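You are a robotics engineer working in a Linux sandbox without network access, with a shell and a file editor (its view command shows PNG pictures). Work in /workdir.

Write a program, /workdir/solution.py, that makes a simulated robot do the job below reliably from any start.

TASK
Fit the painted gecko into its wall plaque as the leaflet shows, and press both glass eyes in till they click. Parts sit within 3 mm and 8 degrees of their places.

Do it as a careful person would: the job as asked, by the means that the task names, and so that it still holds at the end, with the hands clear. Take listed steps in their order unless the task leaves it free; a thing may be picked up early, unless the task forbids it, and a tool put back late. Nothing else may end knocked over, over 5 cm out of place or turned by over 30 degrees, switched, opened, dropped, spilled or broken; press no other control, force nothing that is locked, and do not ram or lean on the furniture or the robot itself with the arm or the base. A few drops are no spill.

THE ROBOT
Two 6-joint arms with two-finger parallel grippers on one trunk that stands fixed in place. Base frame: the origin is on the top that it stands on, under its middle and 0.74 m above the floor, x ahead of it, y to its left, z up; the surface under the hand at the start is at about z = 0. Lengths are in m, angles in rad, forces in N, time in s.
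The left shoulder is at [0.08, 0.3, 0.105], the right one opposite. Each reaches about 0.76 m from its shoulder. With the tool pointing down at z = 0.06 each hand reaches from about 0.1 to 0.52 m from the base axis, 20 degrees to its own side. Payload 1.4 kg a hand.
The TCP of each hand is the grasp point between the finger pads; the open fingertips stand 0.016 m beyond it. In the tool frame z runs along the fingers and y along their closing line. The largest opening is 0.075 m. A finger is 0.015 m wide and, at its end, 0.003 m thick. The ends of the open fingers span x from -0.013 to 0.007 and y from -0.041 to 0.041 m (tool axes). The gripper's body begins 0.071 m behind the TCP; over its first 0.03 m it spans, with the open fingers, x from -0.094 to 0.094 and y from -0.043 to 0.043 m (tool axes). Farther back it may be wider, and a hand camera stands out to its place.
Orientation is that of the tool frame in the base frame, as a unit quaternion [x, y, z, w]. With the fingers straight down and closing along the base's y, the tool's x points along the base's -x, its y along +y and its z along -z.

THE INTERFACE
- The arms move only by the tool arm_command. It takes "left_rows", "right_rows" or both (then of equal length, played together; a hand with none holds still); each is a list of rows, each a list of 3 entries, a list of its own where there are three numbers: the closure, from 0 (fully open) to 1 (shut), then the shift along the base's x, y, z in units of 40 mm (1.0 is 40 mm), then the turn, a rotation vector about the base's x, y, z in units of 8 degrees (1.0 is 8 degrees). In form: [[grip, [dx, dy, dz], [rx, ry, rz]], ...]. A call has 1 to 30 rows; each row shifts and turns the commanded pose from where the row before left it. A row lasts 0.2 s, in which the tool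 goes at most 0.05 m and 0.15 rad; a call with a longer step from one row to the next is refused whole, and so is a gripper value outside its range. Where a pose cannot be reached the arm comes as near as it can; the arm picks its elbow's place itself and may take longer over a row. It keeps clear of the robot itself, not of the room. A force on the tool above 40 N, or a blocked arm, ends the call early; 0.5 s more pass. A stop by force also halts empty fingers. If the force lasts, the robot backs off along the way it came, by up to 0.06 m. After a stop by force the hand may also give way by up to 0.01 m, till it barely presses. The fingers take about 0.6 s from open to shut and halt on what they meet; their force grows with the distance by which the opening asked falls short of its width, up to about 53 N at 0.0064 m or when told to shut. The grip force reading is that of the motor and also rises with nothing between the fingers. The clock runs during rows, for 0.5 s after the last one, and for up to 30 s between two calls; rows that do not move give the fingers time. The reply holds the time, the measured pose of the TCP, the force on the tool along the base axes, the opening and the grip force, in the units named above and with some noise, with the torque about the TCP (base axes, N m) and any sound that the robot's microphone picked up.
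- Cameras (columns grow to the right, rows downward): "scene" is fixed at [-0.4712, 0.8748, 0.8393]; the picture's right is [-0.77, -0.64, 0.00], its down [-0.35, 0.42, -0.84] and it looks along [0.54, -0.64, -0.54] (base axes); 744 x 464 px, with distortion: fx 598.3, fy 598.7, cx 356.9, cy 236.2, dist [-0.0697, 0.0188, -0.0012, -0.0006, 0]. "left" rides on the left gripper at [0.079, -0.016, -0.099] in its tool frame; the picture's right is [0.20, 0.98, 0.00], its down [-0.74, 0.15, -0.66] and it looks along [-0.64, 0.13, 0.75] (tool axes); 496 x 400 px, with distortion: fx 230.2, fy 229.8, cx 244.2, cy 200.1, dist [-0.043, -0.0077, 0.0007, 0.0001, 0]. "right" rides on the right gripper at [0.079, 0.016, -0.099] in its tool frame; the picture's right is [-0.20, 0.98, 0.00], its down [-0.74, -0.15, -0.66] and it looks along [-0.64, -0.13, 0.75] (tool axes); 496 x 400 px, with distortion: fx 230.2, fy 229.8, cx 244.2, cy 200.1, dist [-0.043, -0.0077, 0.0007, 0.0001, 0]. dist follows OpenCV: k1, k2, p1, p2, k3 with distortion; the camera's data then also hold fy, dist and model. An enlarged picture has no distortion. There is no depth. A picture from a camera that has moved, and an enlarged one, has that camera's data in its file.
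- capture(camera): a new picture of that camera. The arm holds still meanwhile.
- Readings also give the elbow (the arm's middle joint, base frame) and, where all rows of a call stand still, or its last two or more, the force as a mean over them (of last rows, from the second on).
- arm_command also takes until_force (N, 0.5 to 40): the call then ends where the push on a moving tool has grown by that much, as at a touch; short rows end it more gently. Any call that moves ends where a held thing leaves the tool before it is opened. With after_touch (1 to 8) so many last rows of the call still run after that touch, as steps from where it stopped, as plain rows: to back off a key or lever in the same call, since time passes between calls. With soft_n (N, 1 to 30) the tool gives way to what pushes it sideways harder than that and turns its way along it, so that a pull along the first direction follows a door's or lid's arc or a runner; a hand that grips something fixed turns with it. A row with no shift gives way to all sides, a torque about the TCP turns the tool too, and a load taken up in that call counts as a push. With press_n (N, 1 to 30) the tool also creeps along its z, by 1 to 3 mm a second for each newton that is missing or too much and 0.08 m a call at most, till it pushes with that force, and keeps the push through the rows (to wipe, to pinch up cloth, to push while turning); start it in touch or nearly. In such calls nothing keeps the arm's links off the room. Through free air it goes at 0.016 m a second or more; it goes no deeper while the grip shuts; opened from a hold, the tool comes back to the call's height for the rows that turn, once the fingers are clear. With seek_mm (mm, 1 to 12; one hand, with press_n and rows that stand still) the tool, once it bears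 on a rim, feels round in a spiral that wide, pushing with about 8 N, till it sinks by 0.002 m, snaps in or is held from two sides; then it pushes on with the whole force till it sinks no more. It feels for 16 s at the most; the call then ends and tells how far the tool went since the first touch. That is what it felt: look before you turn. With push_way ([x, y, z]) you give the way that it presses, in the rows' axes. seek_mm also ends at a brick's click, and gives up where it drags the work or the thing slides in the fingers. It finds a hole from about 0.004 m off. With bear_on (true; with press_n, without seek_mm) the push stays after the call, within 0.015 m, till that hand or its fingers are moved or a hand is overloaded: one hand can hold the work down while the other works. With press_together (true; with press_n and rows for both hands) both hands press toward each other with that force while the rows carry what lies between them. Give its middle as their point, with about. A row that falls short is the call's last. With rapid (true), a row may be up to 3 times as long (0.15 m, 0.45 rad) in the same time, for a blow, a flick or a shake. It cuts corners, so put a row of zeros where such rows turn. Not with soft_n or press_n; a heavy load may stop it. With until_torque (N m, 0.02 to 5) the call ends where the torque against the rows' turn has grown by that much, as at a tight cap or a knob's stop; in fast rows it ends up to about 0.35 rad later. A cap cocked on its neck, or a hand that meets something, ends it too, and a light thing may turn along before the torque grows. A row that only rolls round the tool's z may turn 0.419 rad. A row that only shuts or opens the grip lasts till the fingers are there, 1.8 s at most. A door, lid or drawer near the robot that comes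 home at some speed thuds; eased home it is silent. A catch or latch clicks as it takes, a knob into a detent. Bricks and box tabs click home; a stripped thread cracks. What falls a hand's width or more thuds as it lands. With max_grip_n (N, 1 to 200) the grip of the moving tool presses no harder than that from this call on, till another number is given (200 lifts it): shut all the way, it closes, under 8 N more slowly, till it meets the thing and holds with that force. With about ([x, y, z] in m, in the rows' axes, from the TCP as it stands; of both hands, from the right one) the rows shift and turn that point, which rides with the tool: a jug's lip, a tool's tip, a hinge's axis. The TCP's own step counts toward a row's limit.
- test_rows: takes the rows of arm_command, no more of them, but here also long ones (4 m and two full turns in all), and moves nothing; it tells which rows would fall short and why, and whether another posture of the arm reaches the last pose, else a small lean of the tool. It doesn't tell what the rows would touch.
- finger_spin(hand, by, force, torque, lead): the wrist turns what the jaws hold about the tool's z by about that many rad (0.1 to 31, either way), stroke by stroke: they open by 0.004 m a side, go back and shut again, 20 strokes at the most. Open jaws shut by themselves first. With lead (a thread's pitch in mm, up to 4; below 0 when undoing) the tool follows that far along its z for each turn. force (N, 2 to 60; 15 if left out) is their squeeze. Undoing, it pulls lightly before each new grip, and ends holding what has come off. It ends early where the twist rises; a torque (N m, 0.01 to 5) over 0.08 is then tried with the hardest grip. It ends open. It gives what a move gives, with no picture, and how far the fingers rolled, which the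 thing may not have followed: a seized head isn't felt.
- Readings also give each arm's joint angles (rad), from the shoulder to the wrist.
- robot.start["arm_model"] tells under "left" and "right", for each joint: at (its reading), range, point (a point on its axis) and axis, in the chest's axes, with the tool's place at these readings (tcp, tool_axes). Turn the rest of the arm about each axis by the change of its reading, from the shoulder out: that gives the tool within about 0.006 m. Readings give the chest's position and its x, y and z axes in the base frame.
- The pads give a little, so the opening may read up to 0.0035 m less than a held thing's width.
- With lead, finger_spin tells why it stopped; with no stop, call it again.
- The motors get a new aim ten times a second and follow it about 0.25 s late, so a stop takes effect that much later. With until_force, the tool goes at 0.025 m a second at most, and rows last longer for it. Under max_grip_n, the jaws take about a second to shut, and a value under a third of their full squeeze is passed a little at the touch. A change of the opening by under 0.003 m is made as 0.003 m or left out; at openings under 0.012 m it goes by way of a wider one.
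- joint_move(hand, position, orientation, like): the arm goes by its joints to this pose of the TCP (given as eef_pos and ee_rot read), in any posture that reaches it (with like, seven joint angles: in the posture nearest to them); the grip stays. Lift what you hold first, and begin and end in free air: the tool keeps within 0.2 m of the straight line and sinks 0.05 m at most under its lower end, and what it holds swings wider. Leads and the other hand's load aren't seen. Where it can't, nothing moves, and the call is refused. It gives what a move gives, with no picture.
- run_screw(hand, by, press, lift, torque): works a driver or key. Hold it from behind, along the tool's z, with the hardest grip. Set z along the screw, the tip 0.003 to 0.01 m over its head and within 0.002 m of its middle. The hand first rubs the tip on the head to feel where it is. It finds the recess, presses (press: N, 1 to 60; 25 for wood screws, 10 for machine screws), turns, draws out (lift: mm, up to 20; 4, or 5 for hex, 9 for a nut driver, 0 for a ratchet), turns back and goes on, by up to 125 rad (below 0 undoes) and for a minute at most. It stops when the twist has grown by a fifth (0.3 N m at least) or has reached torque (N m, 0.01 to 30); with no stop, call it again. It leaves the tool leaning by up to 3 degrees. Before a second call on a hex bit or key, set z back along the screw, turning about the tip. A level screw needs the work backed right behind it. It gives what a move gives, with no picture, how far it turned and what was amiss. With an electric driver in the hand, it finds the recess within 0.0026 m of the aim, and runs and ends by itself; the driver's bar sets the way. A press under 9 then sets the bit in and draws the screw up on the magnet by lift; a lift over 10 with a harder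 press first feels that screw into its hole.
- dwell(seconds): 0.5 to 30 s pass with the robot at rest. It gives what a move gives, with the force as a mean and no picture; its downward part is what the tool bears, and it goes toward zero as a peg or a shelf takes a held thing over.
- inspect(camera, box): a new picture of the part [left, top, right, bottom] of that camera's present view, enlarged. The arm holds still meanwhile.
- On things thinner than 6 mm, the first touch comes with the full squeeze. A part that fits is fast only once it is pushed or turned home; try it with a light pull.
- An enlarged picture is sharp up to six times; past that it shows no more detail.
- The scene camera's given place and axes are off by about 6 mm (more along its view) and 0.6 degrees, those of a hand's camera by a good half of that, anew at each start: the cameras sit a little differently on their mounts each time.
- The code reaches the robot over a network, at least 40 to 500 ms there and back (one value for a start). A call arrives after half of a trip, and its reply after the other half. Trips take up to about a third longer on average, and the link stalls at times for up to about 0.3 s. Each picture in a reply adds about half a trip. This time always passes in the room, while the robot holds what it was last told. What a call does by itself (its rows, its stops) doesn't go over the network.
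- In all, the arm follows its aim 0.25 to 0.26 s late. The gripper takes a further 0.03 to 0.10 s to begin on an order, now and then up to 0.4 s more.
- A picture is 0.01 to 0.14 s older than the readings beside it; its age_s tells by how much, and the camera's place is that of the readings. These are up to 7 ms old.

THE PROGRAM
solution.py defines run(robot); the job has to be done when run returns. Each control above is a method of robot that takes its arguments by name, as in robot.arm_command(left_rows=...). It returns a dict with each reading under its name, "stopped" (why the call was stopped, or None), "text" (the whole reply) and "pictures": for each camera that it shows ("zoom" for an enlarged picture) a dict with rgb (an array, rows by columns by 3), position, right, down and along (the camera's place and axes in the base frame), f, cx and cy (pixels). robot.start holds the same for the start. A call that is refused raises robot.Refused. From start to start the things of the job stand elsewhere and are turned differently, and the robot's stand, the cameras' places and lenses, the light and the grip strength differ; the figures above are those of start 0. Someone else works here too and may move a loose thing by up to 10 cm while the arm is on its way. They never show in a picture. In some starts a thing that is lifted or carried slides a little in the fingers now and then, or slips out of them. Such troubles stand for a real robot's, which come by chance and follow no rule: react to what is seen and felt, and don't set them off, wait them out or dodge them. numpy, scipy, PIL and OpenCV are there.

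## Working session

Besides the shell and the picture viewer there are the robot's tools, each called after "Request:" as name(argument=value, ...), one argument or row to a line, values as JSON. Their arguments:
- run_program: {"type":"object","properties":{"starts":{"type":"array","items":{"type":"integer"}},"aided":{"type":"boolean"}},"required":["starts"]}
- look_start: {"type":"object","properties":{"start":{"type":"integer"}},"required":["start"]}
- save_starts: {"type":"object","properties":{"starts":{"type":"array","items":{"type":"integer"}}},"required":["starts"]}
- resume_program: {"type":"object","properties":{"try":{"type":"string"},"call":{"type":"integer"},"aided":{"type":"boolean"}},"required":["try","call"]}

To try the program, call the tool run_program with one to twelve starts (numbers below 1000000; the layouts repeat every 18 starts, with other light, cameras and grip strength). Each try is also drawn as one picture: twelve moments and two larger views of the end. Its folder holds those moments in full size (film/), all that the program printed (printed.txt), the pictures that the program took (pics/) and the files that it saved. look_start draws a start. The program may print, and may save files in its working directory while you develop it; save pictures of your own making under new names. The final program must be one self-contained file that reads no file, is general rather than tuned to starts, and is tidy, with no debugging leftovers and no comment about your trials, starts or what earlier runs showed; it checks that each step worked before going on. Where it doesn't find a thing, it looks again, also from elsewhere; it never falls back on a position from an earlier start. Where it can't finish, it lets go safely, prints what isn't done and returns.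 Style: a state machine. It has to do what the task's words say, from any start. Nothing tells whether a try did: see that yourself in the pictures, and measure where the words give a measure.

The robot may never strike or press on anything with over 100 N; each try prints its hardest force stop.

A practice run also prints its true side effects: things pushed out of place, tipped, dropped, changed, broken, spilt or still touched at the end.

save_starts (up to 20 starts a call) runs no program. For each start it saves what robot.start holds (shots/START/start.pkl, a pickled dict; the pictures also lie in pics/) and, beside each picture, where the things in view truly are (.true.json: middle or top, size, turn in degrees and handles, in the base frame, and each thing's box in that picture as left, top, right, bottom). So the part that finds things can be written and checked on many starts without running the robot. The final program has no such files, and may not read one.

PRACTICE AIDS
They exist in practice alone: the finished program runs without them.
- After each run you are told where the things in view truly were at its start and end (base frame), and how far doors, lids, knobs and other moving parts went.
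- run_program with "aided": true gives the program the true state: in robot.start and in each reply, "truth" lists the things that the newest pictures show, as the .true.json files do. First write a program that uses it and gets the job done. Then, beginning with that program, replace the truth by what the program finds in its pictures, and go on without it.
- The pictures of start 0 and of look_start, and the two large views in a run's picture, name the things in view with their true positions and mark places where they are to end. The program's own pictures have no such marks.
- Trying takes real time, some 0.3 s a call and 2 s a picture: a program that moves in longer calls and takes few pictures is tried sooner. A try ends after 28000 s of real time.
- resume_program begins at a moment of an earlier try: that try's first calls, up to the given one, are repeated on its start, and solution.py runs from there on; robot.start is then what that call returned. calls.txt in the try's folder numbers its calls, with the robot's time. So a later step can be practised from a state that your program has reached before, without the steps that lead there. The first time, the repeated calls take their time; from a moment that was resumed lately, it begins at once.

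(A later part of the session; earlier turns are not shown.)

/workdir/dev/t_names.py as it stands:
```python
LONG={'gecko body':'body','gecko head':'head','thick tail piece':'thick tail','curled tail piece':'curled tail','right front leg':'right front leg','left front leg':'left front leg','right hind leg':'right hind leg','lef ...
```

```bash
cd /workdir; cat src/h_room.py src/i_plan.py src/f_eyes.py
```

```text
# --------------------------------------------------------------------------------------
# The room above the table, and ways through it
# --------------------------------------------------------------------------------------

MAP_CORNER, MAP_SIZE, MAP_CELL = np.array([-0.3, -0.95]), np.array([1200, 1900]), 0.001
HOVER = 0.045  # how far over a thing's place a hand arrives and leaves


class Terrain:
    """Maps of heights: the ground, and what is on it, exactly and with a safety margin."""

    def __init__(self, world, without=None):
        self.exact = np.zeros(MAP_SIZE[::-1], np.float32)
        for board in world.boards:
            self.block(board, BOARD_OUTLINE, BOARD)
        if world.plaque.pose is not None:
            self.block(world.plaque.pose, PLAQUE_OUTLINE, 2 * HALF)
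            self.block(world.plaque.pose, RECESS, BOARD)
        self.ground = self.exact.copy()
        for point in world.holders:
            self.block(pose(position=point), HOLDER_RADIUS * circle(16), HOLDER_TOP)
        for point in world.suspects:
            self.block(pose(position=point), 0.03 * circle(16), 0.035)
        for thing in world.things():
            rides_along = without is world.head and thing in world.eyes and thing.seat is not None
            if thing is not without and thing.pose is not None and not rides_along:
                cloud = apply(thing.pose, thing.cloud)
                np.maximum.at(self.exact, self.cells(cloud), cloud[:, 2])
        if world.leaflet is not None:
            for z in np.arange(0, LEAFLET_HEIGHT, 0.005):
                depth = LEAFLET_DEPTH - z * LEAFLET_LEAN
                outline = rectangle(depth, LEAFLET_WIDTH + 0.02) + (LEAFLET_DEPTH - depth / 2, 0)
                self.block(world.leaflet, outline, z + 0.005)
        self.wide = cv2.dilate(self.exact, np.ones((23, 23), np.uint8))
        self.exact = cv2.dilate(self.exact, np.ones((3, 3), np.uint8))

    def block(self, T, outline, height):
        corners = (apply(T, at_height(outline, 0))[:, :2] - MAP_CORNER) / MAP_CELL
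        cv2.fillPoly(self.exact, [np.rint(corners).astype(np.int32)], float(height))

    @staticmethod
    def cells(points):
        index = np.clip((points[..., :2] - MAP_CORNER) / MAP_CELL + 0.5, 0, MAP_SIZE - 1).astype(np.int32)
        return index[..., 1], index[..., 0]

    def headroom(self, heights, tools, points):
        """How far points that ride with the tool stay over a map, for each of the tool's poses."""
        placed = apply(tools, points)
        return (placed[..., 2] - heights[self.cells(placed)]).min(-1)

    def routes(self, hand, goal):
        """Yield lists of joint angles to sweep through so that hand and load keep clear."""
        points = np.r_[finger_points(hand.width())[::3], HOUSING, hand.load()]
        start, shares = hand.joints(), np.linspace(0, 1, 50)

        def clear(first, last):
            tools = hand.true_pose(np.linspace(first, last, len(shares)))
            for room in (self.headroom(self.wide, tools, points), hand.clearance(tools, hand.opening)):
                needed = np.full(len(shares), 0.015)
                if first is start:
                    needed = np.minimum(needed, room[0] - 0.002 + 0.05 * shares)
                if last is goal:
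                    needed = np.minimum(needed, room[-1] - 0.002 + 0.05 * shares[::-1])
                if (room < needed).any():
                    return False
            return True

        if clear(start, goal):
            yield [goal]
        random = np.random.default_rng(0)
        vias = np.linspace(start, goal, 300) + random.normal(0, 1, (300, 6)) * random.uniform(0.05, 0.5, (300, 1))
        vias = vias[hand.leeway(hand.true_pose(vias)) > 0.03]
        vias = vias[((vias > JOINT_LOW) & (vias < JOINT_HIGH)).all(1)]
        vias = vias[np.argsort(norm(vias - (start + goal) / 2))]
        outward = [via for via in vias if clear(start, via)]
        inward = [via for via in vias if clear(via, goal)]
        while outward and inward:
            pairs = sorted(itertools.product(outward[:25], inward[:25]), key=lambda pair: norm(pair[0] - pair[1]))
            yield from itertools.islice(([first, last, goal] for first, last in pairs if clear(first, last)), 1)
            outward, inward = outward[10:], inward[10:]

    def viewpoints(self, hand, point, distance, room=0.02):
        """The tool's poses from which its camera sees a point aslant, over the fingers."""
        axes = (yaws(24)[:, None, :3, :3] @ DOWN @ rot_y(np.array([0, -12, -24, -36]) * DEG)).reshape(-1, 3, 3)
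        spot = hand.mount[:3, 3] + distance * unit(np.array([-0.47, 0, 1]))
        tools = pose(axes, point - axes @ spot)
        points = np.r_[finger_points(WIDEST)[::3], HOUSING]
        margins = at_height(room * circle(8), 0)[:, None]
        clear = self.headroom(self.wide, shifted(tools, margins), points).min(0) > room
        return tools[clear & (hand.leeway(tools) > 0.06) & (hand.clearance(tools, WIDEST) > 0.015)]


def spread_out(hand, tools, count):
    """Of the tool's poses the nearest to the present one, then those that differ most."""
    joints = hand.joints_for(tools)
    chosen = [norm(joints - hand.joints()).argmin()] if len(tools) else []
    while len(chosen) < min(count, len(tools)):
        chosen.append(norm(joints[:, None] - joints[chosen]).min(1).argmax())
    return list(tools[chosen])


# --------------------------------------------------------------------------------------
# Which hand takes a thing how, and where it can put it
# --------------------------------------------------------------------------------------

PAD = np.linspace(*np.linspace(FINGER[:2, 0], FINGER[:2, 3], 30, axis=1), 50).reshape(-1, 3)
GAPS = (0.001, 0.003, 0.005, 0.007, 0.009)  # between a pad and what it is about to take
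LEANS = (-36, -24, -12, 0, 12, 24)  # of the tool about the fingers' closing line, in degrees
STYLES = [(0, 0.0085), (0, 0.006)] + [(cant, 0.0075) for cant in (-24, -10, 10, 24)]  # cant and depth of a grip
DETOUR = 2.0  # the cost of setting a thing down on its way


@dataclass
class Grip:
    """The tool's pose in a thing's frame, and how awkward it is to carry and to fit it so."""
    tool: np.ndarray
    width: float
    cost: float
    fitting_cost: float = 0.0


@dataclass
class Move:
    """A hand takes a thing at the tool's pose pick and brings the thing to the pose goal."""
    cost: float
    hand: Hand
    grip: Grip
    goal: np.ndarray
    final: bool
    pick: np.ndarray = None
    gap: float = 0.0


def pinch(lean, depth):
    """The tool's pose with the pads round the origin, reaching so far under it."""
    axes = DOWN @ rot_y(lean)
    pad = PAD @ axes.T
    low = pad[:, 2].min()
    return pose(axes, (-pad[pad[:, 2] < low + depth, 0].mean(), 0, -depth - low))


def part_grips(part):
    """Across its sides; canted ones serve where the tool cannot stand square to a tilted part."""
    grips = []
    for rank, (x, y, angle, width) in enumerate(millimetres(GRIPS[part.name])):
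        for flip, lean, (cant, depth) in itertools.product((-90, 90), LEANS, STYLES):
            sine, cosine = abs(np.sin(cant * DEG)), np.cos(cant * DEG)
            fingers = raised(pinch(lean * DEG, depth + 0.35 * width * sine), HALF)
            tool = flat_pose(x, y, 0, (1000 * angle + flip) * DEG) @ pose(rot_x(cant * DEG)) @ fingers
            cost = 0.3 * ((lean + 4) / 20) ** 2 + 0.3 * rank + 0.6 * (depth < 0.008) + 9 * sine
            if width * sine < 0.012:
                grips.append(Grip(tool, width * cosine + 2 * HALF * sine, cost, 0.5 * rank))
    return grips


def face_grips(part):
    """For a part that stands on its side: across its faces, at its highest point."""
    rim = apply(part.pose, at_height(part.rim, 0))
    top, facing = rim[rim[:, 2] > rim[:, 2].max() - 0.002], np.arctan2(*part.pose[1::-1, 2])
    top = top[norm(top - part.pose[:3, 3]).argmin()]
    return [Grip(inv(part.pose) @ flat_pose(*top, facing + flip * DEG) @ pinch(lean * DEG, 0.01), 2 * HALF,
                 0.3 * (lean / 20) ** 2, np.inf) for flip in (-90, 90) for lean in (-24, -12, 0, 12)]


def nearly_lying(part):
    """The pose on the table from which a part that stands on its side falls face up."""
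    normal = part.pose[:3, 2]
    T = pose(swing(normal, unit(unit(normal * (1, 1, 0)) + 1.4 * UP)) @ part.pose[:3, :3])
    return raised(T, -apply(T, part.corners)[:, 2].min())


def eye_grips(eye):
    """From above when it stands; when it lies, from any side, or so aslant that it can be stood up."""
    def lying(skew, lean):
        return inv(Eye.resting) @ flat_pose(-0.004, 0, 0.009, skew * DEG) @ pinch(lean * DEG, 0.008)

    width = 2 * EYE_RADIUS
    grips = [Grip(raised(pinch(lean * DEG, 0.005), 0.0073), width, 0.3 * (lean / 20) ** 2) for lean in LEANS[1:-1]]
    for skew, lean in itertools.product(range(0, 360, 30), (-48, *LEANS)):
        span = apply(inv(lying(skew, lean)), Eye.corners)[:, 1]
        tool = lying(skew, lean) @ pose(position=(0, (span.min() + span.max()) / 2, 0))
        grips.append(Grip(tool, np.ptp(span), 0.3 * (lean / 24) ** 2 + 2 * abs(np.sin(skew * DEG)), np.inf))
    for lean in (34, 37, 40, 43, -43, -46, -49):
        tool = lying(180 * (lean > 0), lean)
        tool = raised(tool, -0.0025 - apply(tool, PAD)[:, 2].min())
        grips.append(Grip(tool, width, float(lean < 0), np.inf if eye.propped else 0))
    return grips


class Planner:
    """Weighs the ways to bring one thing to one of its seats, or else nearer to that."""

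    def __init__(self, world, thing, seats):
        self.world, self.thing, self.seats = world, thing, seats
        self.terrain = Terrain(world, without=thing)
        if isinstance(thing, Eye):
            self.grips, self.resting = eye_grips(thing), thing.resting
        elif thing.on_edge():
            self.grips, self.resting = face_grips(thing), nearly_lying(thing)
        else:
            self.grips, self.resting = part_grips(thing), thing.resting

    def stance(self, hand, tools, grip):
        """The cost of the tool's poses for the arm and for the gripper's body."""
        leeway = np.minimum(hand.leeway(tools), hand.leeway(raised(tools, HOVER)))
        costs = np.where(leeway > 0.03, 0.03 / np.maximum(leeway - 0.02, 0.01), np.inf)
        within = np.isfinite(costs)
        if not within.any():
            return costs
        room = self.terrain.headroom(self.terrain.wide, tools[within], HOUSING)
        costs[within] += np.where(room > 0.003, 0.003 / np.maximum(room, 0.003), np.inf)
        clearance = np.min([hand.clearance(raised(tools[within], z), grip.width + 0.014) for z in (0, HOVER)], 0)
        costs[within] += np.interp(clearance, (-0.015, -0.005, 0.005, 0.025), (20, 7, 2, 0), left=np.inf)
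        for failed_hand, tool, cost in self.world.setbacks:
            if failed_hand is hand:
                costs[(norm(tools[:, :3, 3] - tool[:3, 3]) < 0.02) & (norm(rotvec(inv(tool) @ tools)) < 0.15)] += cost
        return costs

    def gap(self, tools, width):
        """How far the fingers can open beside a thing at each of the tool's poses."""
        free = [self.terrain.headroom(self.terrain.exact, tools, finger_points(width + 2 * gap)) > -0.002
                for gap in GAPS]
        return np.r_[0, GAPS][np.cumprod(free, 0).sum(0)]

    def fitting(self, hand, grip):
        """The cost of the best seat with a grip, and that seat."""
        if not len(self.seats) or np.isinf(grip.fitting_cost):
            return np.inf, None
        tools = self.seats @ grip.tool
        costs = self.stance(hand, tools, grip) + grip.fitting_cost
        costs += np.interp(norm(tools[:, :3, 3] - hand.base), (0.4, 0.47, 0.54), (0, 0.8, 4))  # a long arm is unsteady
        if np.isfinite(costs).any():
            costs += np.interp(self.gap(raised(tools, 0.003), grip.width), (0, 0.001, 0.005), (6, 1.5, 0))
        return costs.min(), self.seats[costs.argmin()]

    @cached_property
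    def stops(self):
        """Poses for the thing on free, level ground, and the cost of the way on from each."""
        spots = at_height(grid(np.arange(0.16, 0.5, 0.02), np.arange(-0.5, 0.51, 0.02)), 0)
        disc = at_height(filled((self.thing.radius + 0.015) * circle(16), 0.005), 0)
        cells = self.terrain.cells(spots[:, None] + disc)
        spots[:, 2] = self.terrain.ground[cells].min(1)
        free = (self.terrain.exact[cells].max(1) < spots[:, 2] + 0.001) & (spots[:, 2] < BOARD + 0.001)
        for hand in self.world.hands:
            free &= norm(spots - hand.base) > 0.19
        stops = (pose(position=spots[free])[:, None] @ yaws(18) @ self.resting).reshape(-1, 4, 4)
        onward = np.full(len(stops), 8.0) + 10 * norm(stops[:, :2, 3] - self.world.plaque.pose[:2, 3])
        for hand in self.world.hands:
            grips = [(self.fitting(hand, grip)[0] + grip.cost, grip) for grip in self.grips if grip.cost < 2]
            for cost, grip in sorted(grips, key=lambda pair: pair[0])[:6]:
                if np.isfinite(cost):
                    onward = np.minimum(onward, cost + self.stance(hand, stops @ grip.tool, grip))
        return stops, onward

    def stopping(self, hand, grip):
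        """The cost of the best stop with a grip, and that stop."""
        stops, onward = self.stops
        costs = DETOUR + onward + self.stance(hand, stops @ grip.tool, grip)
        costs += norm(stops[:, :2, 3] - self.thing.pose[:2, 3])
        return costs.min(), stops[costs.argmin()]

    def onward(self, hand, grip, may_stop=True):
        cost, goal = self.fitting(hand, grip)
        move = Move(cost, hand, grip, goal, True)
        if may_stop and cost > DETOUR + 1:
            cost, goal = self.stopping(hand, grip)
            move = min(move, Move(cost, hand, grip, goal, False), key=lambda move: move.cost)
        return move

    def picks(self):
        """The ways to take the thing where it is, the easiest first."""
        picks = []
        for hand, grip in itertools.product(self.world.hands, self.grips):
            tools = self.thing.alike() @ grip.tool
            costs = self.stance(hand, tools, grip) + grip.cost
            if np.isfinite(costs).any():
                gaps = self.gap(tools, grip.width)
                costs += np.interp(gaps, (0, 0.001, 0.003, 0.005, 0.009), (9, 5, 2, 0.6, 0))
                costs += 0.3 * norm(rotvec(inv(hand.tool()) @ tools)).clip(0, 0.5)
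                best = costs.argmin()
                picks.append((costs[best], hand, grip, tools[best], np.clip(gaps[best] - 0.002, 0.0025, 0.007)))
        return sorted((pick for pick in picks if np.isfinite(pick[0])), key=lambda pick: pick[0])

    def touchdown(self, hand, seat):
        """The shift from an eye's seat to a spot on the head's top at which the fingers have most room."""
        head = self.world.head
        shifts = at_height(0.0065 * circle(16), 0)
        inside = depth_inside(head.outline, apply(inv(head.pose), seat[:3, 3] + shifts)[:, :2])
        room = self.terrain.headroom(self.terrain.exact, shifted(seat @ inv(hand.hold), shifts),
                                     finger_points(hand.width() + 0.004))
        return shifts[(room + np.minimum(inside, 0.006)).argmax()]

    def pressing(self):
        """The hand and the tool's pose for pushing on a seated eye with the shut fingertips."""
        axes = DOWN @ rot_y(np.array([5, -7]) * DEG)
        tips = pose(axes, EYE_TOP * UP - axes @ FINGERTIP)
        tools = (self.thing.pose @ yaws(24)[:, None] @ tips).reshape(-1, 4, 4)
        costs = np.array([self.stance(hand, tools, Grip(tips, 0, 0)) + np.tile([0, 0.5], 24)
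                          + 0.1 * np.nan_to_num(norm(hand.joints_for(tools) - hand.joints()))
                          for hand in self.world.hands])
        which, best = np.unravel_index(costs.argmin(), costs.shape)
        return self.world.hands[which], tools[best]

    def plan(self):
        """The best move, or None."""
        picks, moves = self.picks(), []
        for may_stop, options in ((False, picks), (True, picks[:12])):
            for cost, hand, grip, tool, gap in options:
                if all(move.cost > cost + may_stop * (DETOUR + 1) for move in moves):
                    move = self.onward(hand, grip, may_stop)
                    move.cost, move.pick, move.gap = move.cost + cost, tool, gap
                    moves.append(move)
        return min((move for move in moves if np.isfinite(move.cost)), key=lambda move: move.cost, default=None)


# --------------------------------------------------------------------------------------
# The glass eyes. An eye's frame has its origin under the glass and z towards the pupil.
# --------------------------------------------------------------------------------------

def turned(profile):
    """Points on the surface that a list of radii and heights in mm sweeps round z."""
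    return np.vstack([at_height(radius * circle(20), z) for radius, z in millimetres(profile)])


GLASS = turned("6,0 5.95,6.5 4.85,9 2.5,10.7")
PEG = turned("2.3,0 2.3,-4.7 1.3,-6")
PUPIL = turned("2.7,10.5 2.7,11")
EYE_RADIUS, EYE_TOP = 0.006, 0.011
EYE_MIDDLE = np.array([0, 0, 0.005])
HOLDER_RADIUS, HOLDER_TOP = 0.012, 0.018
PROPPED = 103 * DEG  # tilted further, an eye lies with its peg up on something


def silhouette(view, M, points, *measuring):
    """The edges of a convex thing as the camera sees it, with normals pointing inward."""
    hull = points[cv2.convexHull(view.pixels(apply(M, points)).astype(np.float32), returnPoints=False)[:, 0]]
    sides = np.roll(hull, -1, 0) - hull
    rays = unit(hull - inv(M)[:3, 3])
    ends = np.cumsum(norm(np.cross(sides, rays)))
    stations = np.arange(0.0003, ends[-1], 0.0006)
    side = np.searchsorted(ends, stations)
    spots = hull[side] + sides[side] * (1 - (ends[side] - stations) / np.diff(ends, prepend=0)[side])[:, None]
    normals = unit(np.cross(sides[side], rays[side]))
    normals *= np.sign(((points.mean(0) - spots) * normals).sum(1))[:, None]
    return Edges(spots, unit(sides[side]), normals, *measuring)


def amber_spots(view):
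    """Where on the table something small and amber shows, the most striking first."""
    amber, reached = from_above(view, view.amber, 0.015)
    paint, _ = from_above(view, (view.green > GREEN).astype(np.float32), 0.015)
    amber = np.where(reached, amber, 0)
    peaks = (blur(amber, 1.0) - np.maximum(blur(amber, 4), 0.25)) * (blur(paint, 2) < 0.25)
    found = np.argwhere((peaks == cv2.dilate(peaks, np.ones((7, 7), np.uint8))) & (peaks > 0.07))
    found = found[np.argsort(-peaks[tuple(found.T)])]
    return at_height(CORNER + found[:, ::-1] * CELL, 0.015)


class Eye:
    """One glass eye; pose is where it was last seen, seat where it stands in the head."""

    name, radius = "eye", 0.011
    resting = pose(rot_y(-88 * DEG), EYE_RADIUS * UP)
    corners, sole = np.r_[GLASS, PEG], np.zeros((1, 3))
    cloud = np.linspace(corners, EYE_MIDDLE, 6).reshape(-1, 3)

    def __init__(self, head):
        self.head, self.pose = head, None
        self.sightings, self.propped = [], False

    @property
    def pose(self):
        if self.seat is None:
            return self.loose_pose
        return None if self.head.pose is None else self.head.pose @ self.seat

    @pose.setter
    def pose(self, T):
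        self.loose_pose, self.seat, self.home, self.presses = T, None, False, 0

    def sit_in(self, socket):
        self.seat = pose(position=socket + 0.0014 * UP)

    def standing(self):
        return tilt_of(self.pose) < 45 * DEG

    def alike(self):
        """The poses that the eye's turning round its own axis allows a grip to start from."""
        return self.pose @ yaws(24 if self.standing() else 1)

    @staticmethod
    def hide(view, mask, M):
        view.fill_hull(mask, apply(M, np.r_[GLASS, PEG]))

    @staticmethod
    def edges(view, M, peg):
        """The outlines of the glass, of the pupil where it borders on the glass, and of the peg."""
        def covered(points, mask):
            mask = mask.copy()
            view.fill_hull(mask, apply(M, points))
            return mask

        nothing = np.zeros_like(view.hidden)
        facing = unit(inv(M)[:3, 3])[2] > 0.15
        stem = covered(PEG, view.hidden) if peg else view.hidden
        glass = covered(GLASS * 1.1 - (0, 0, 0.0005), view.hidden)
        beyond = view.hidden | (1 - covered(GLASS * 0.94 + (0, 0, 0.0003), nothing))
        return [silhouette(view, M, GLASS, view.amber, 0.06, 0.6, covered(PUPIL * (1.2, 1.2, 1), stem) if facing else stem),
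                silhouette(view, M, PUPIL, -view.red, 20, 0.3, beyond if facing else 1 - nothing),
                silhouette(view, M, PEG, view.amber, 0.04, 1.5, glass if peg else 1 - nothing)]

    def refine(self, view, M, spread, peg=True):
        """The fit from a close guess, or None unless the glass and the pupil agree."""
        rough = fit_edges(view, lambda M: self.edges(view, M, peg)[::2], M, (0.004, 0.003, 0.002), M, spread)
        fit = fit_edges(view, lambda M: self.edges(view, M, peg), rough.M, (0.0015, 0.001, 0.0007, 0.0007), M, spread)
        pupil = fit.counts[1] < 6 or fit.shares[1] > 0.6
        agreeing = np.dot(fit.counts[:2], fit.shares[:2]) > 0.7 * sum(fit.counts[:2])
        return fit if pupil and agreeing and fit.counts[0] > 5 and fit.count > 16 else None

    def best_of(self, view, starts):
        def merit(fit):
            return np.dot(fit.counts, 2 * np.array(fit.shares) - 1) - 8 * (tilt_of(view.pose @ fit.M) > PROPPED)

        return max(filter(None, (self.refine(view, *start) for start in starts)), key=merit, default=None)

    def follow(self, view, M):
        return self.recognise(view, apply(view.pose @ M, EYE_MIDDLE)) if view.faces(M) else None

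    def follow_held(self, view, M):
        """The fit between the pads. The picture tells neither its distance nor its lean, which are kept."""
        ray = unit(inv(M)[:3, 3] * (1, 0, 1))
        stiffness = np.diag(1 / np.array([0.003, 0.0002, 0.003, 0.005, 0.001, 0.001]) ** 2)
        stiffness[:3, :3] += np.outer(ray, ray) / 0.00005 ** 2
        slips = [M @ pose(position=np.cross(ray, (0, slip, 0))) for slip in (0, -0.006, -0.003, 0.003, 0.006)]
        fit = self.best_of(view, [(slip, stiffness) for slip in slips])
        return fit if fit and (apart(fit.M, M)[0] < 0.001 or fit.shares[0] > 0.5) else None

    def follow_seated(self, view, socket):
        """The fit with the peg in a socket, at any depth."""
        spread = (0.00002, 0.00002, 0.005, 0.002, 0.002, 0.001)
        return self.best_of(view, [(socket @ pose(position=z * UP), spread, False) for z in (0, 0.002, 0.004)])

    def recognise(self, view, point):
        """Fit an eye, standing or lying any way round, to the amber nearest to a point."""
        seen = apply(inv(view.pose), point)
        scale = view.focal[0] / seen[2]
        rows, columns = np.indices(view.amber.shape)
        distance = norm(np.dstack([columns, rows]) - view.pixels(seen)) / scale
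        merit = blur(np.clip(view.amber - 0.3, 0, 0.25) * (view.hidden == 0), 0.003 * scale)
        row, column = np.unravel_index((merit * np.exp(-(distance / 0.04) ** 2)).argmax(), merit.shape)
        middle = view.on_level((column, row), point[2])
        starts = [(np.eye(3), (0.02, 0.02, 0.01, 0.03, 0.03, 0.03), False)]
        starts += [(rot_z(yaw * DEG) @ rot_y(-tilt * DEG), (0.01, 0.02, 0.02, 0.4, 0.03, 0.03), True)
                   for tilt in (88, 115) for yaw in range(0, 360, 30)]
        fit = self.best_of(view, [(inv(view.pose) @ pose(axes, middle - axes @ EYE_MIDDLE), spread, peg)
                                  for axes, spread, peg in starts])
        if fit is None or fit.counts[0] < 25 or abs(fit.M[2, 3] / seen[2] - 1) > 0.3:
            return None
        inside = view.pixels(apply(fit.M, EYE_MIDDLE + at_height(0.004 * circle(12), 0)))
        amber, leaf = (np.median(view.sample(channel, inside)) for channel in (view.amber, view.leaf))
        return fit if amber > 0.38 and leaf < -10 else None
```

```bash
cd /workdir; cat src/j_world.py
```

```text
# --------------------------------------------------------------------------------------
# What is known about the table, and how it is found out
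# --------------------------------------------------------------------------------------

LEVELS = np.array([0, BOARD, 2 * HALF, BOARD + 2 * HALF])  # that something can lie on
LOOKING_PLACES = [(0.3, 0.3), (0.18, 0.15), (0.45, 0.2), (0.5, 0.42), (0.25, 0.48), (0.42, 0.03)]  # y outward


class World:
    def __init__(self, link):
        self.hands = [Hand(link, "left"), Hand(link, "right")]
        self.scene = Scene(link, self.hands)
        self.parts = [Part(name) for name in SHAPES]
        self.head = self.parts[1]
        self.eyes = [Eye(self.head), Eye(self.head)]
        self.plaque = Plaque(self.parts)
        self.calibration = None
        self.leaflet, self.boards = None, []
        self.holders = []  # the places on a board where eyes can stand
        self.bearing = None  # the tool's pose and the plaque's at the last close look at the plaque
        self.suspects = []  # where there is paint, but no part was recognised
        self.setbacks = []  # hands and poses of the tool that did not work, and the cost of trying again
        self.overviews = []  # the wide pictures from before anything was moved

    def things(self):
        return self.parts + self.eyes

    # Getting about

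    def go(self, hand, tool, beyond=()):
        """Bring a hand to a pose in free air, provided that it could go on to the poses beyond."""
        routes = Terrain(self, without=hand.held).routes(hand, hand.joints_for(tool))
        onward = [hand.joints_for(T) for T in beyond]
        route = next((route for route in itertools.islice(routes, 4) if hand.may_sweep(route + onward)), None)
        note("go", hand.name, tool[:3, 3], route and len(route))  # DEV
        if route is None:
            self.setbacks += [(hand, T, 50) for T in beyond]
            return False
        if not hand.sweep(route):
            self.setbacks += [(hand, T, 3) for T in beyond]
            hand.rise(0.02)
            return False
        return True

    def park(self, hand):
        for _ in range(3):
            if apart(hand.tool(), hand.parking)[0] < 0.04 or self.go(hand, hand.parking):
                return True
            hand.rise(0.03)
        return False

    def travel(self, hand, tool, beyond=()):
        """Go to a pose with the other hand out of the way."""
        return all(self.park(other) for other in self.hands if other is not hand) and self.go(hand, tool, beyond)

    def visit(self, point, count, distance=0.2, hands=None):
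        """Go to viewpoints round a point, one after the other, and yield the hand at each."""
        terrain = Terrain(self)
        for hand in hands or sorted(self.hands, key=lambda hand: norm(hand.tool()[:3, 3] - point)):
            tools = terrain.viewpoints(hand, point, distance)
            tools = tools if len(tools) else terrain.viewpoints(hand, point, distance + 0.08)
            for tool in spread_out(hand, tools, count + 4):
                if count and self.travel(hand, tool):
                    count -= 1
                    yield hand

    # Looking

    def look(self, camera, points=None, margin=0.02, at=None):
        """A picture in which the known things are marked, but for the one looked at."""
        view = camera.look(points, margin)
        for thing in self.things():
            if thing is not at and thing.pose is not None and all(thing is not hand.held for hand in self.hands):
                thing.hide(view, view.hidden if thing in self.eyes else view.others, inv(view.pose) @ thing.pose)
        return view

    def without_leaflet(self, view):
        """Mask the leaflet, for the parts that are printed on it."""
        if self.leaflet is not None:
            view.hidden = view.hidden | leaflet_mask(view, self.leaflet, 0.03)
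        return view

    def within_reach(self, point):
        return point[0] > 0.03 and min(norm(point - hand.base) for hand in self.hands) < 0.68

    def find_furniture(self):
        for view in self.overviews:
            view.camera.locate(view)
        leaflet = find_leaflet(self.overviews)
        self.leaflet = self.leaflet if leaflet is None else leaflet
        self.boards = find_boards(self.overviews, self.leaflet) or self.boards

    def find_plaque(self, view):
        """The plaque's fit in a picture of the whole table, wherever it lies."""
        fit = None
        if self.plaque.pose is not None:
            fit = self.plaque.follow(view, inv(view.pose) @ self.plaque.pose, 0.02, (0.03,) * 3 + (0.06,) * 3)
        return fit or self.plaque.recognise(view)

    def place_plaque(self, T):
        """Take a new pose for the plaque, and carry along what is fitted."""
        self.plaque.pose = flat_pose(*T[:2, 3], HALF, yaw_of(T))
        for part in self.plaque.seated():
            part.pose = self.plaque.pose @ part.seat

    def sight_part(self, part, view, fit):
        T = view.pose @ fit.M
        if view.camera is self.scene:
            level = 0.013 if tilt_of(T) < 45 * DEG else 0.015
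            T[:3, 3] = view.on_level(view.shows(T[:3, 3]), level)
        elif tilt_of(T) < 2 * DEG and not self.in_the_way(part):
            level = Terrain(self).ground[Terrain.cells(T[:3, 3])] + HALF
            if abs(T[2, 3] - level) < 0.005:
                self.calibration.add(view, fit.M, flat_pose(*T[:2, 3], level, yaw_of(T)))
                T = view.pose @ fit.M
        part.pose = levelled(T) if tilt_of(T) < 3 * DEG else T
        self.suspects = [point for point in self.suspects if norm(point - T[:3, 3]) > part.radius + 0.02]
        show(view, part, fit)  # DEV

    def sight_eye(self, eye, view, fit):
        """A picture tells the way to an eye better than its distance: use other views and its height."""
        T, origin = view.pose @ fit.M, view.pose[:3, 3]
        middle = apply(T, EYE_MIDDLE)
        ray = unit(middle - origin)
        along = np.outer(ray, ray)
        scatter = (np.eye(3) - along) * view.camera.accuracy ** 2 + along * (0.03 * norm(middle - origin)) ** 2
        eye.sightings = [(point, other) for point, other in eye.sightings[-3:]
                         if (point - middle) @ np.linalg.solve(scatter + other, point - middle) < 20]
        eye.sightings.append((middle, scatter))
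        weight = sum(ray @ np.linalg.solve(other, ray) for _, other in eye.sightings)
        distance = sum(ray @ np.linalg.solve(other, point - origin) for point, other in eye.sightings) / weight
        standing = tilt_of(T) < 45 * DEG
        levels = np.array([HOLDER_TOP, LEVELS[-1]]) if standing else LEVELS
        misses = levels + (EYE_MIDDLE[2] if standing else EYE_RADIUS) - (origin + distance * ray)[2]
        variance = ray[2] ** 2 / weight + 0.0008 ** 2
        spots = origin + np.outer(distance + misses * ray[2] / weight / variance, ray)
        ground = Terrain(self, without=eye).exact[Terrain.cells(spots)]
        odds = misses ** 2 / variance + 5 * (abs(np.maximum(ground, HOLDER_TOP * standing) - levels) > 0.003)
        axes = np.eye(3) if standing else rot_z(np.arctan2(-T[1, 2], -T[0, 2])) @ Eye.resting[:3, :3]
        eye.propped |= view.camera is not self.scene and tilt_of(T) > PROPPED
        eye.pose = pose(axes, spots[odds.argmin()] - axes @ EYE_MIDDLE)
        if standing and odds.argmin() == 0:
            self.holders = [eye.pose[:3, 3]]
            for board in self.boards:  # the holders are a pair, one on each side of a board's middle
                spot = apply(inv(board), eye.pose[:3, 3])
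                if (abs(spot[:2]) < BOARD_OUTLINE.max(0)).all():
                    self.holders.append(apply(board, spot * (-1, 1, 1)))
        for socket in self.free_sockets() if standing and self.head.seat is not None else ():
            if norm((apply(self.head.pose, socket) - eye.pose[:3, 3])[:2]) < 0.004:
                eye.sit_in(socket)
        show(view, eye, fit, "z %.4f miss %.1f" % (eye.pose[2, 3], misses[odds.argmin()] * 1e3))  # DEV

    def measure(self, hand, thing):
        """Look closely where a thing is thought to be. False if it is not there."""
        view = self.look(hand, apply(thing.pose, thing.corners), 0.02, at=thing)
        fit = thing.follow(view, inv(view.pose) @ thing.pose)
        if fit:
            (self.sight_eye if isinstance(thing, Eye) else self.sight_part)(thing, view, fit)
        else:  # DEV
            show(view, thing, None)  # DEV
        return fit is not None

    def scan(self, camera):
        """Take a wide picture, and enlarge what in it may be a part or an eye not yet known there."""
        overview = self.look(camera)
        wide = self.without_leaflet(copy.copy(overview))
        for patch in green_patches(wide):
            middle = patch.mean(0)
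            if not self.within_reach(middle):
                continue
            view = self.without_leaflet(camera.look(patch, 0.025))
            dots, explained = painted_dots(view), False
            for part in self.parts:
                fit = part.recognise(view, dots) if part.seat is None else None
                if fit:
                    self.sight_part(part, view, fit)
                    explained |= norm(part.pose[:3, 3] - middle) < part.radius
            if not explained and all(norm(point - middle) > 0.03 for point in self.suspects):
                self.suspects.append(middle)
                show(view, None, None, "suspect %s" % middle)  # DEV
        for point in [point for point in amber_spots(wide) if self.within_reach(point)][:5]:
            eye = next((eye for eye in self.eyes if eye.pose is None and eye.seat is None), None)
            if eye is None or self.eye_near(point, 0.02):
                continue
            view = self.without_leaflet(camera.look(point[None], 0.03))
            fit = eye.recognise(view, point)
            if fit and not self.eye_near(view.on_level(view.pixels(apply(fit.M, EYE_MIDDLE)), 0.015), 0.02):
                self.sight_eye(eye, view, fit)
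            else:  # DEV
                show(view, None, None, "no eye %s" % point)  # DEV
        if all(part.pose is not None for part in self.parts):
            self.suspects = []
        return overview

    def eye_near(self, point, distance):
        return any(eye.pose is not None and norm((eye.pose[:3, 3] - point)[:2]) < distance for eye in self.eyes)

    def outlooks(self, last):
        """Yield cameras at ever more places: round a thing's last place, then all over the table."""
        if last is not None:
            yield from self.visit(last, 2, 0.24)
        for hand in self.hands:
            self.park(hand)
        yield self.scene
        for point in list(self.suspects):
            yield from self.visit(point, 4)
        for count in (1, 3):
            for (x, y), hand in itertools.product(LOOKING_PLACES, self.hands):
                yield from self.visit(np.array([x, y * hand.side, 0]), count, 0.26, [hand])

    def search(self, thing):
        """Scan till a thing that is not where it was thought to be is found."""
        last = None if thing.pose is None else thing.pose[:3, 3] * (1, 1, 0)
        thing.pose = thing.seat = None
        for camera in self.outlooks(last):
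            self.scan(camera)
            if thing.pose is not None:
                return True
        return False

    def search_plaque(self):
        for camera in self.outlooks(None if self.plaque.pose is None else self.plaque.pose[:3, 3]):
            view = camera.look()
            fit = self.find_plaque(view)
            show(view, self.plaque, fit)  # DEV
            if fit:
                T = view.pose @ fit.M
                self.place_plaque(pose(T[:3, :3], view.on_level(view.shows(T[:3, 3]), HALF)))
                return True
        return False

    def measure_plaque(self, hand, view):
        """The plaque's pose as a hand's enlarged picture shows it, or else as a wide one does."""
        fit = None
        if self.bearing and np.less(apart(self.bearing[0], hand.tool()), (0.06, 0.15)).all():
            fit = self.plaque.track(view, inv(view.pose) @ self.bearing[1])
        fit = fit or self.plaque.follow(view, inv(view.pose) @ self.plaque.pose)
        show(view, self.plaque, fit)  # DEV
        if fit is None:
            view = hand.look()
            fit = self.find_plaque(view)
            show(view, self.plaque, fit)  # DEV
        if fit is None:
            return None
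        self.bearing = hand.tool(), view.pose @ fit.M
        self.place_plaque(view.pose @ fit.M)
        return view.pose @ fit.M

    def measure_held(self, hand, margin, *places):
        """Take a picture round what a hand holds and its places; measure how it lies in the fingers."""
        poses = np.array([hand.tool() @ hand.hold, *places])
        view = self.look(hand, apply(poses, hand.held.corners).reshape(-1, 3), margin)
        fit = hand.held.follow_held(view, inv(hand.mount) @ hand.hold)
        show(view, hand.held, fit)  # DEV
        if fit:
            note("hold change", untwist(inv(hand.hold) @ hand.mount @ fit.M) * MM)  # DEV
            hand.hold = hand.mount @ fit.M
        hand.held.pose = hand.tool() @ hand.hold
        hand.held.hide(view, view.hidden, inv(hand.mount) @ hand.hold)
        return view

    def check_part(self, hand, part):
        """Measure whether a part lies in its place. False if the picture does not tell."""
        view = self.look(hand, apply(part.pose, part.corners), 0.035, at=part)
        fit = part.follow(view, inv(view.pose) @ part.pose)
        if fit is None:
            show(view, part, fit)  # DEV
            return False
        part.seat = None
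        self.sight_part(part, view, fit)
        if apart(part.pose, self.plaque.pose @ part.place)[0] > 0.03:
            return True
        part.hide(view, view.others, fit.M)
        plaque = self.measure_plaque(hand, view)
        if plaque is None:
            return False
        seat, lens = inv(plaque) @ view.pose @ fit.M, (inv(plaque) @ view.pose)[:3, 3]
        note("SEAT raw", part.name, untwist(inv(part.place) @ seat) * MM)  # DEV
        stretch = (BOARD - lens[2]) / (seat[2, 3] - lens[2]) - 1  # a picture tells the distance least well
        seat = shifted(seat, stretch * (seat[:3, 3] - lens))
        offset = inv(part.place) @ seat
        note("SEAT", part.name, untwist(offset) * MM, stretch)  # DEV
        if abs(stretch) < 0.025 and norm(offset[:3, 3]) < 0.002 and np.ptp(apply(offset, part.sole)[:, 2]) < 0.004:
            part.seat = flat_pose(*seat[:2, 3], BOARD, yaw_of(seat))
            self.place_plaque(plaque)
        return True

    def check_eye(self, hand, eye):
        """Measure how deep an eye is in its socket. False if the picture does not show it there."""
        view = self.look(hand, apply(eye.pose, eye.corners), 0.03, at=eye)
        bare = view.hidden.copy()
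        eye.hide(view, view.hidden, inv(view.pose) @ eye.pose)
        head = self.head.follow(view, inv(view.pose) @ self.head.pose)
        show(view, self.head, head)  # DEV
        if head is None:
            return False
        view.hidden = bare
        socket = head.M @ pose(position=(*eye.seat[:2, 3], HALF))
        fit = eye.follow_seated(view, socket)
        show(view, eye, fit)  # DEV
        if fit is None:
            return False
        offset = inv(socket) @ fit.M
        note("EYE", untwist(offset) * MM, fit.counts, fit.shares)  # DEV
        eye.seat[2, 3] = HALF + offset[2, 3]
        return True

    def check(self, thing, hand):
        """Measure how a thing sits; a fault takes a second view to confirm. Give the hand that saw it, or None."""
        check, witness = self.check_eye if thing in self.eyes else self.check_part, None
        for hand in itertools.chain([hand], self.visit(thing.pose[:3, 3], 3, 0.18)):
            if check(hand, thing):
                if witness or thing.seat is not None:
                    return hand
                witness = hand
        return witness

    def in_the_way(self, thing):
        """Whether a loose thing lies on the plaque's recess."""
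        return thing.pose is not None and thing.seat is None and (
            depth_inside(RECESS, apply(inv(self.plaque.pose) @ thing.pose, thing.corners)[:, :2]).max() > -0.006)

    def free_sockets(self):
        taken = [eye.seat[:2, 3] for eye in self.eyes if eye.seat is not None]
        return SOCKETS[[all(norm(socket[:2] - spot) > 0.005 for spot in taken) for socket in SOCKETS]]
```

```bash
cd /workdir; cat dev/lib.py; cat dev/t_plan.py; cat dev/v1.py
```

```text
import glob,sys,pickle,json,time
sys.path.insert(0,'/workdir/dev')
from load import readpic,load
from mont import mont
for _f in sorted(glob.glob('/workdir/src/*.py')): exec(compile(open(_f).read(),_f,'exec'))
exec(open('/workdir/dev/devlayer.py').read())
np.set_printoptions(precision=3,suppress=True,linewidth=170)
def truth(s): return json.load(open(f'/workdir/shots/{s%18}/pics/000_scene.true.json'))['things']
def tpose(t): return pose(rot_z(t['yaw']*DEG),t['centre'])
MM=np.array([1e3]*3+[1/DEG]*3)
def pics(run):
    n=lambda f:int(f.split('/')[-1].split('_')[0]);fs=sorted(glob.glob(run+'/pics/*.png'),key=n)
    return [f for f in fs if n(f)>n(fs[0])]
def dview(run,k):
    d=pickle.load(open(glob.glob(f'{run}/dbg/{k:03d}_*.pkl')[0],'rb'));v=View(readpic(pics(run)[d['pic']-1]));v.pose=d['pose']
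    v.hidden,v.others=(np.unpackbits(d[k])[:v.hidden.size].reshape(v.hidden.shape) for k in('hidden','others'));return v
def state(f):
    job,n=Unpick(io.BytesIO(zlib.decompress(open(f,'rb').read()))).load();return migrate(job)
def u8(a,lo,hi): return cv2.cvtColor(np.clip((a-lo)/(hi-lo)*255,0,255).astype(np.uint8),cv2.COLOR_GRAY2BGR)
from lib import *
from t_names import LONG
class FakeLink:
    def __init__(s): s.readings=pickle.load(open('shots/0/start.pkl','rb'))
class W:
    def things(s): return s.parts+s.eyes
def world(s,rng):
    w=W();l=FakeLink();w.hands=[Hand(l,'left'),Hand(l,'right')];w.parts=[Part(n) for n in SHAPES];w.eyes=[];w.plaque=Plaque(w.parts);w.head=w.parts[1];w.boards=[];w.suspects=[];w.setbacks=[];w.holders=[]
    for h in w.hands: h.errors[:6]=rng.normal(0,.025,6)
    for t in truth(s):
        T=tpose(t);n=t['name']
        if n in LONG: next(p for p in w.parts if p.name==LONG[n]).pose=T
        elif n=='glass eye':
            e=Eye(w.parts[1]);w.eyes.append(e)
            if t['tilt']<20: e.pose=pose(position=(*t['centre'][:2],.018));w.holders.append(e.pose[:3,3])
            else: e.pose=flat_pose(*t['centre'][:2],t['foot_top_z'][0],t['yaw']*DEG+np.pi)@Eye.resting
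        elif 'plaque' in n: w.plaque.pose=T
        elif 'gecko board' in n: w.boards.append(T)
        elif 'leaflet' in n: w.leaflet=flat_pose(*t['centre'][:2],0,(t['yaw']+90)*DEG)@pose(position=(-.0965,0,0))
    return w
def desc(m):
    z=m.grip.tool[:3,:3]
    return '%s%s c%.1f g%.1f cl%.0f'%(m.hand.name[0],'F' if m.final else 's(%.2f,%.2f)'%tuple(m.goal[:2,3]),m.cost,m.grip.cost,min(99,m.hand.clearance(m.pick,m.grip.width+.014)*1e3))
if __name__=='__main__':
  rng=np.random.default_rng(1)
  for s in map(int,sys.argv[1:]):
    w=world(s,rng);out=[];t0=time.time();free=[0,1]
    for th in w.parts+sorted(w.eyes,key=lambda e:e.standing()):
        o=[]
        for k in range(4):
            if isinstance(th,Eye): seats=np.concatenate([w.parts[1].pose@pose(position=SOCKETS[i])@yaws(24) for i in free])
            else: seats=(w.plaque.pose@th.place)[None]
            m=Planner(w,th,seats).plan()
            if m is None: o.append('NONE');break
            o.append(desc(m) if m.cost>4.5 else '.');th.pose=m.goal
            if m.final:
                if isinstance(th,Eye): free.remove(int(norm(apply(w.parts[1].pose,SOCKETS)-m.goal[:3,3]).argmin()))
                break
        out.append(th.name[:1]+th.name.split()[-2][:1]*1 if ' ' in th.name else th.name);out[-1]+=': '+' > '.join(o)
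    print(s,'%.1fs'%(time.time()-t0),' | '.join(out),flush=True)
_i=View.__init__
def _n(s,p):
    _i(s,p);r,g,b=np.moveaxis(blur(s.rgb,.6),2,0);s.glow=(r-b)/(r+b+180)
View.__init__=_n
def edges(view, M, peg):
        def covered(points, mask):
            mask = mask.copy()
            view.fill_hull(mask, apply(M, points))
            return mask
        nothing = np.zeros_like(view.hidden)
        facing = unit(inv(M)[:3, 3])[2] > 0.15
        stem = covered(PEG, view.hidden) if peg else view.hidden
        glass = covered(GLASS * 1.1 - (0, 0, 0.0005), view.hidden)
        beyond = view.hidden | (1 - covered(GLASS * 0.94 + (0, 0, 0.0003), nothing))
        return [silhouette(view, M, GLASS, view.glow, 0.035, 0.6, covered(PUPIL * (1.2, 1.2, 1), stem) if facing else stem),
                silhouette(view, M, PUPIL, -view.red, 20, 0.3, beyond if facing else 1 - nothing),
                silhouette(view, M, PEG, view.amber, 0.04, 1.5, glass if peg else 1 - nothing)]
Eye.edges=staticmethod(edges)
```

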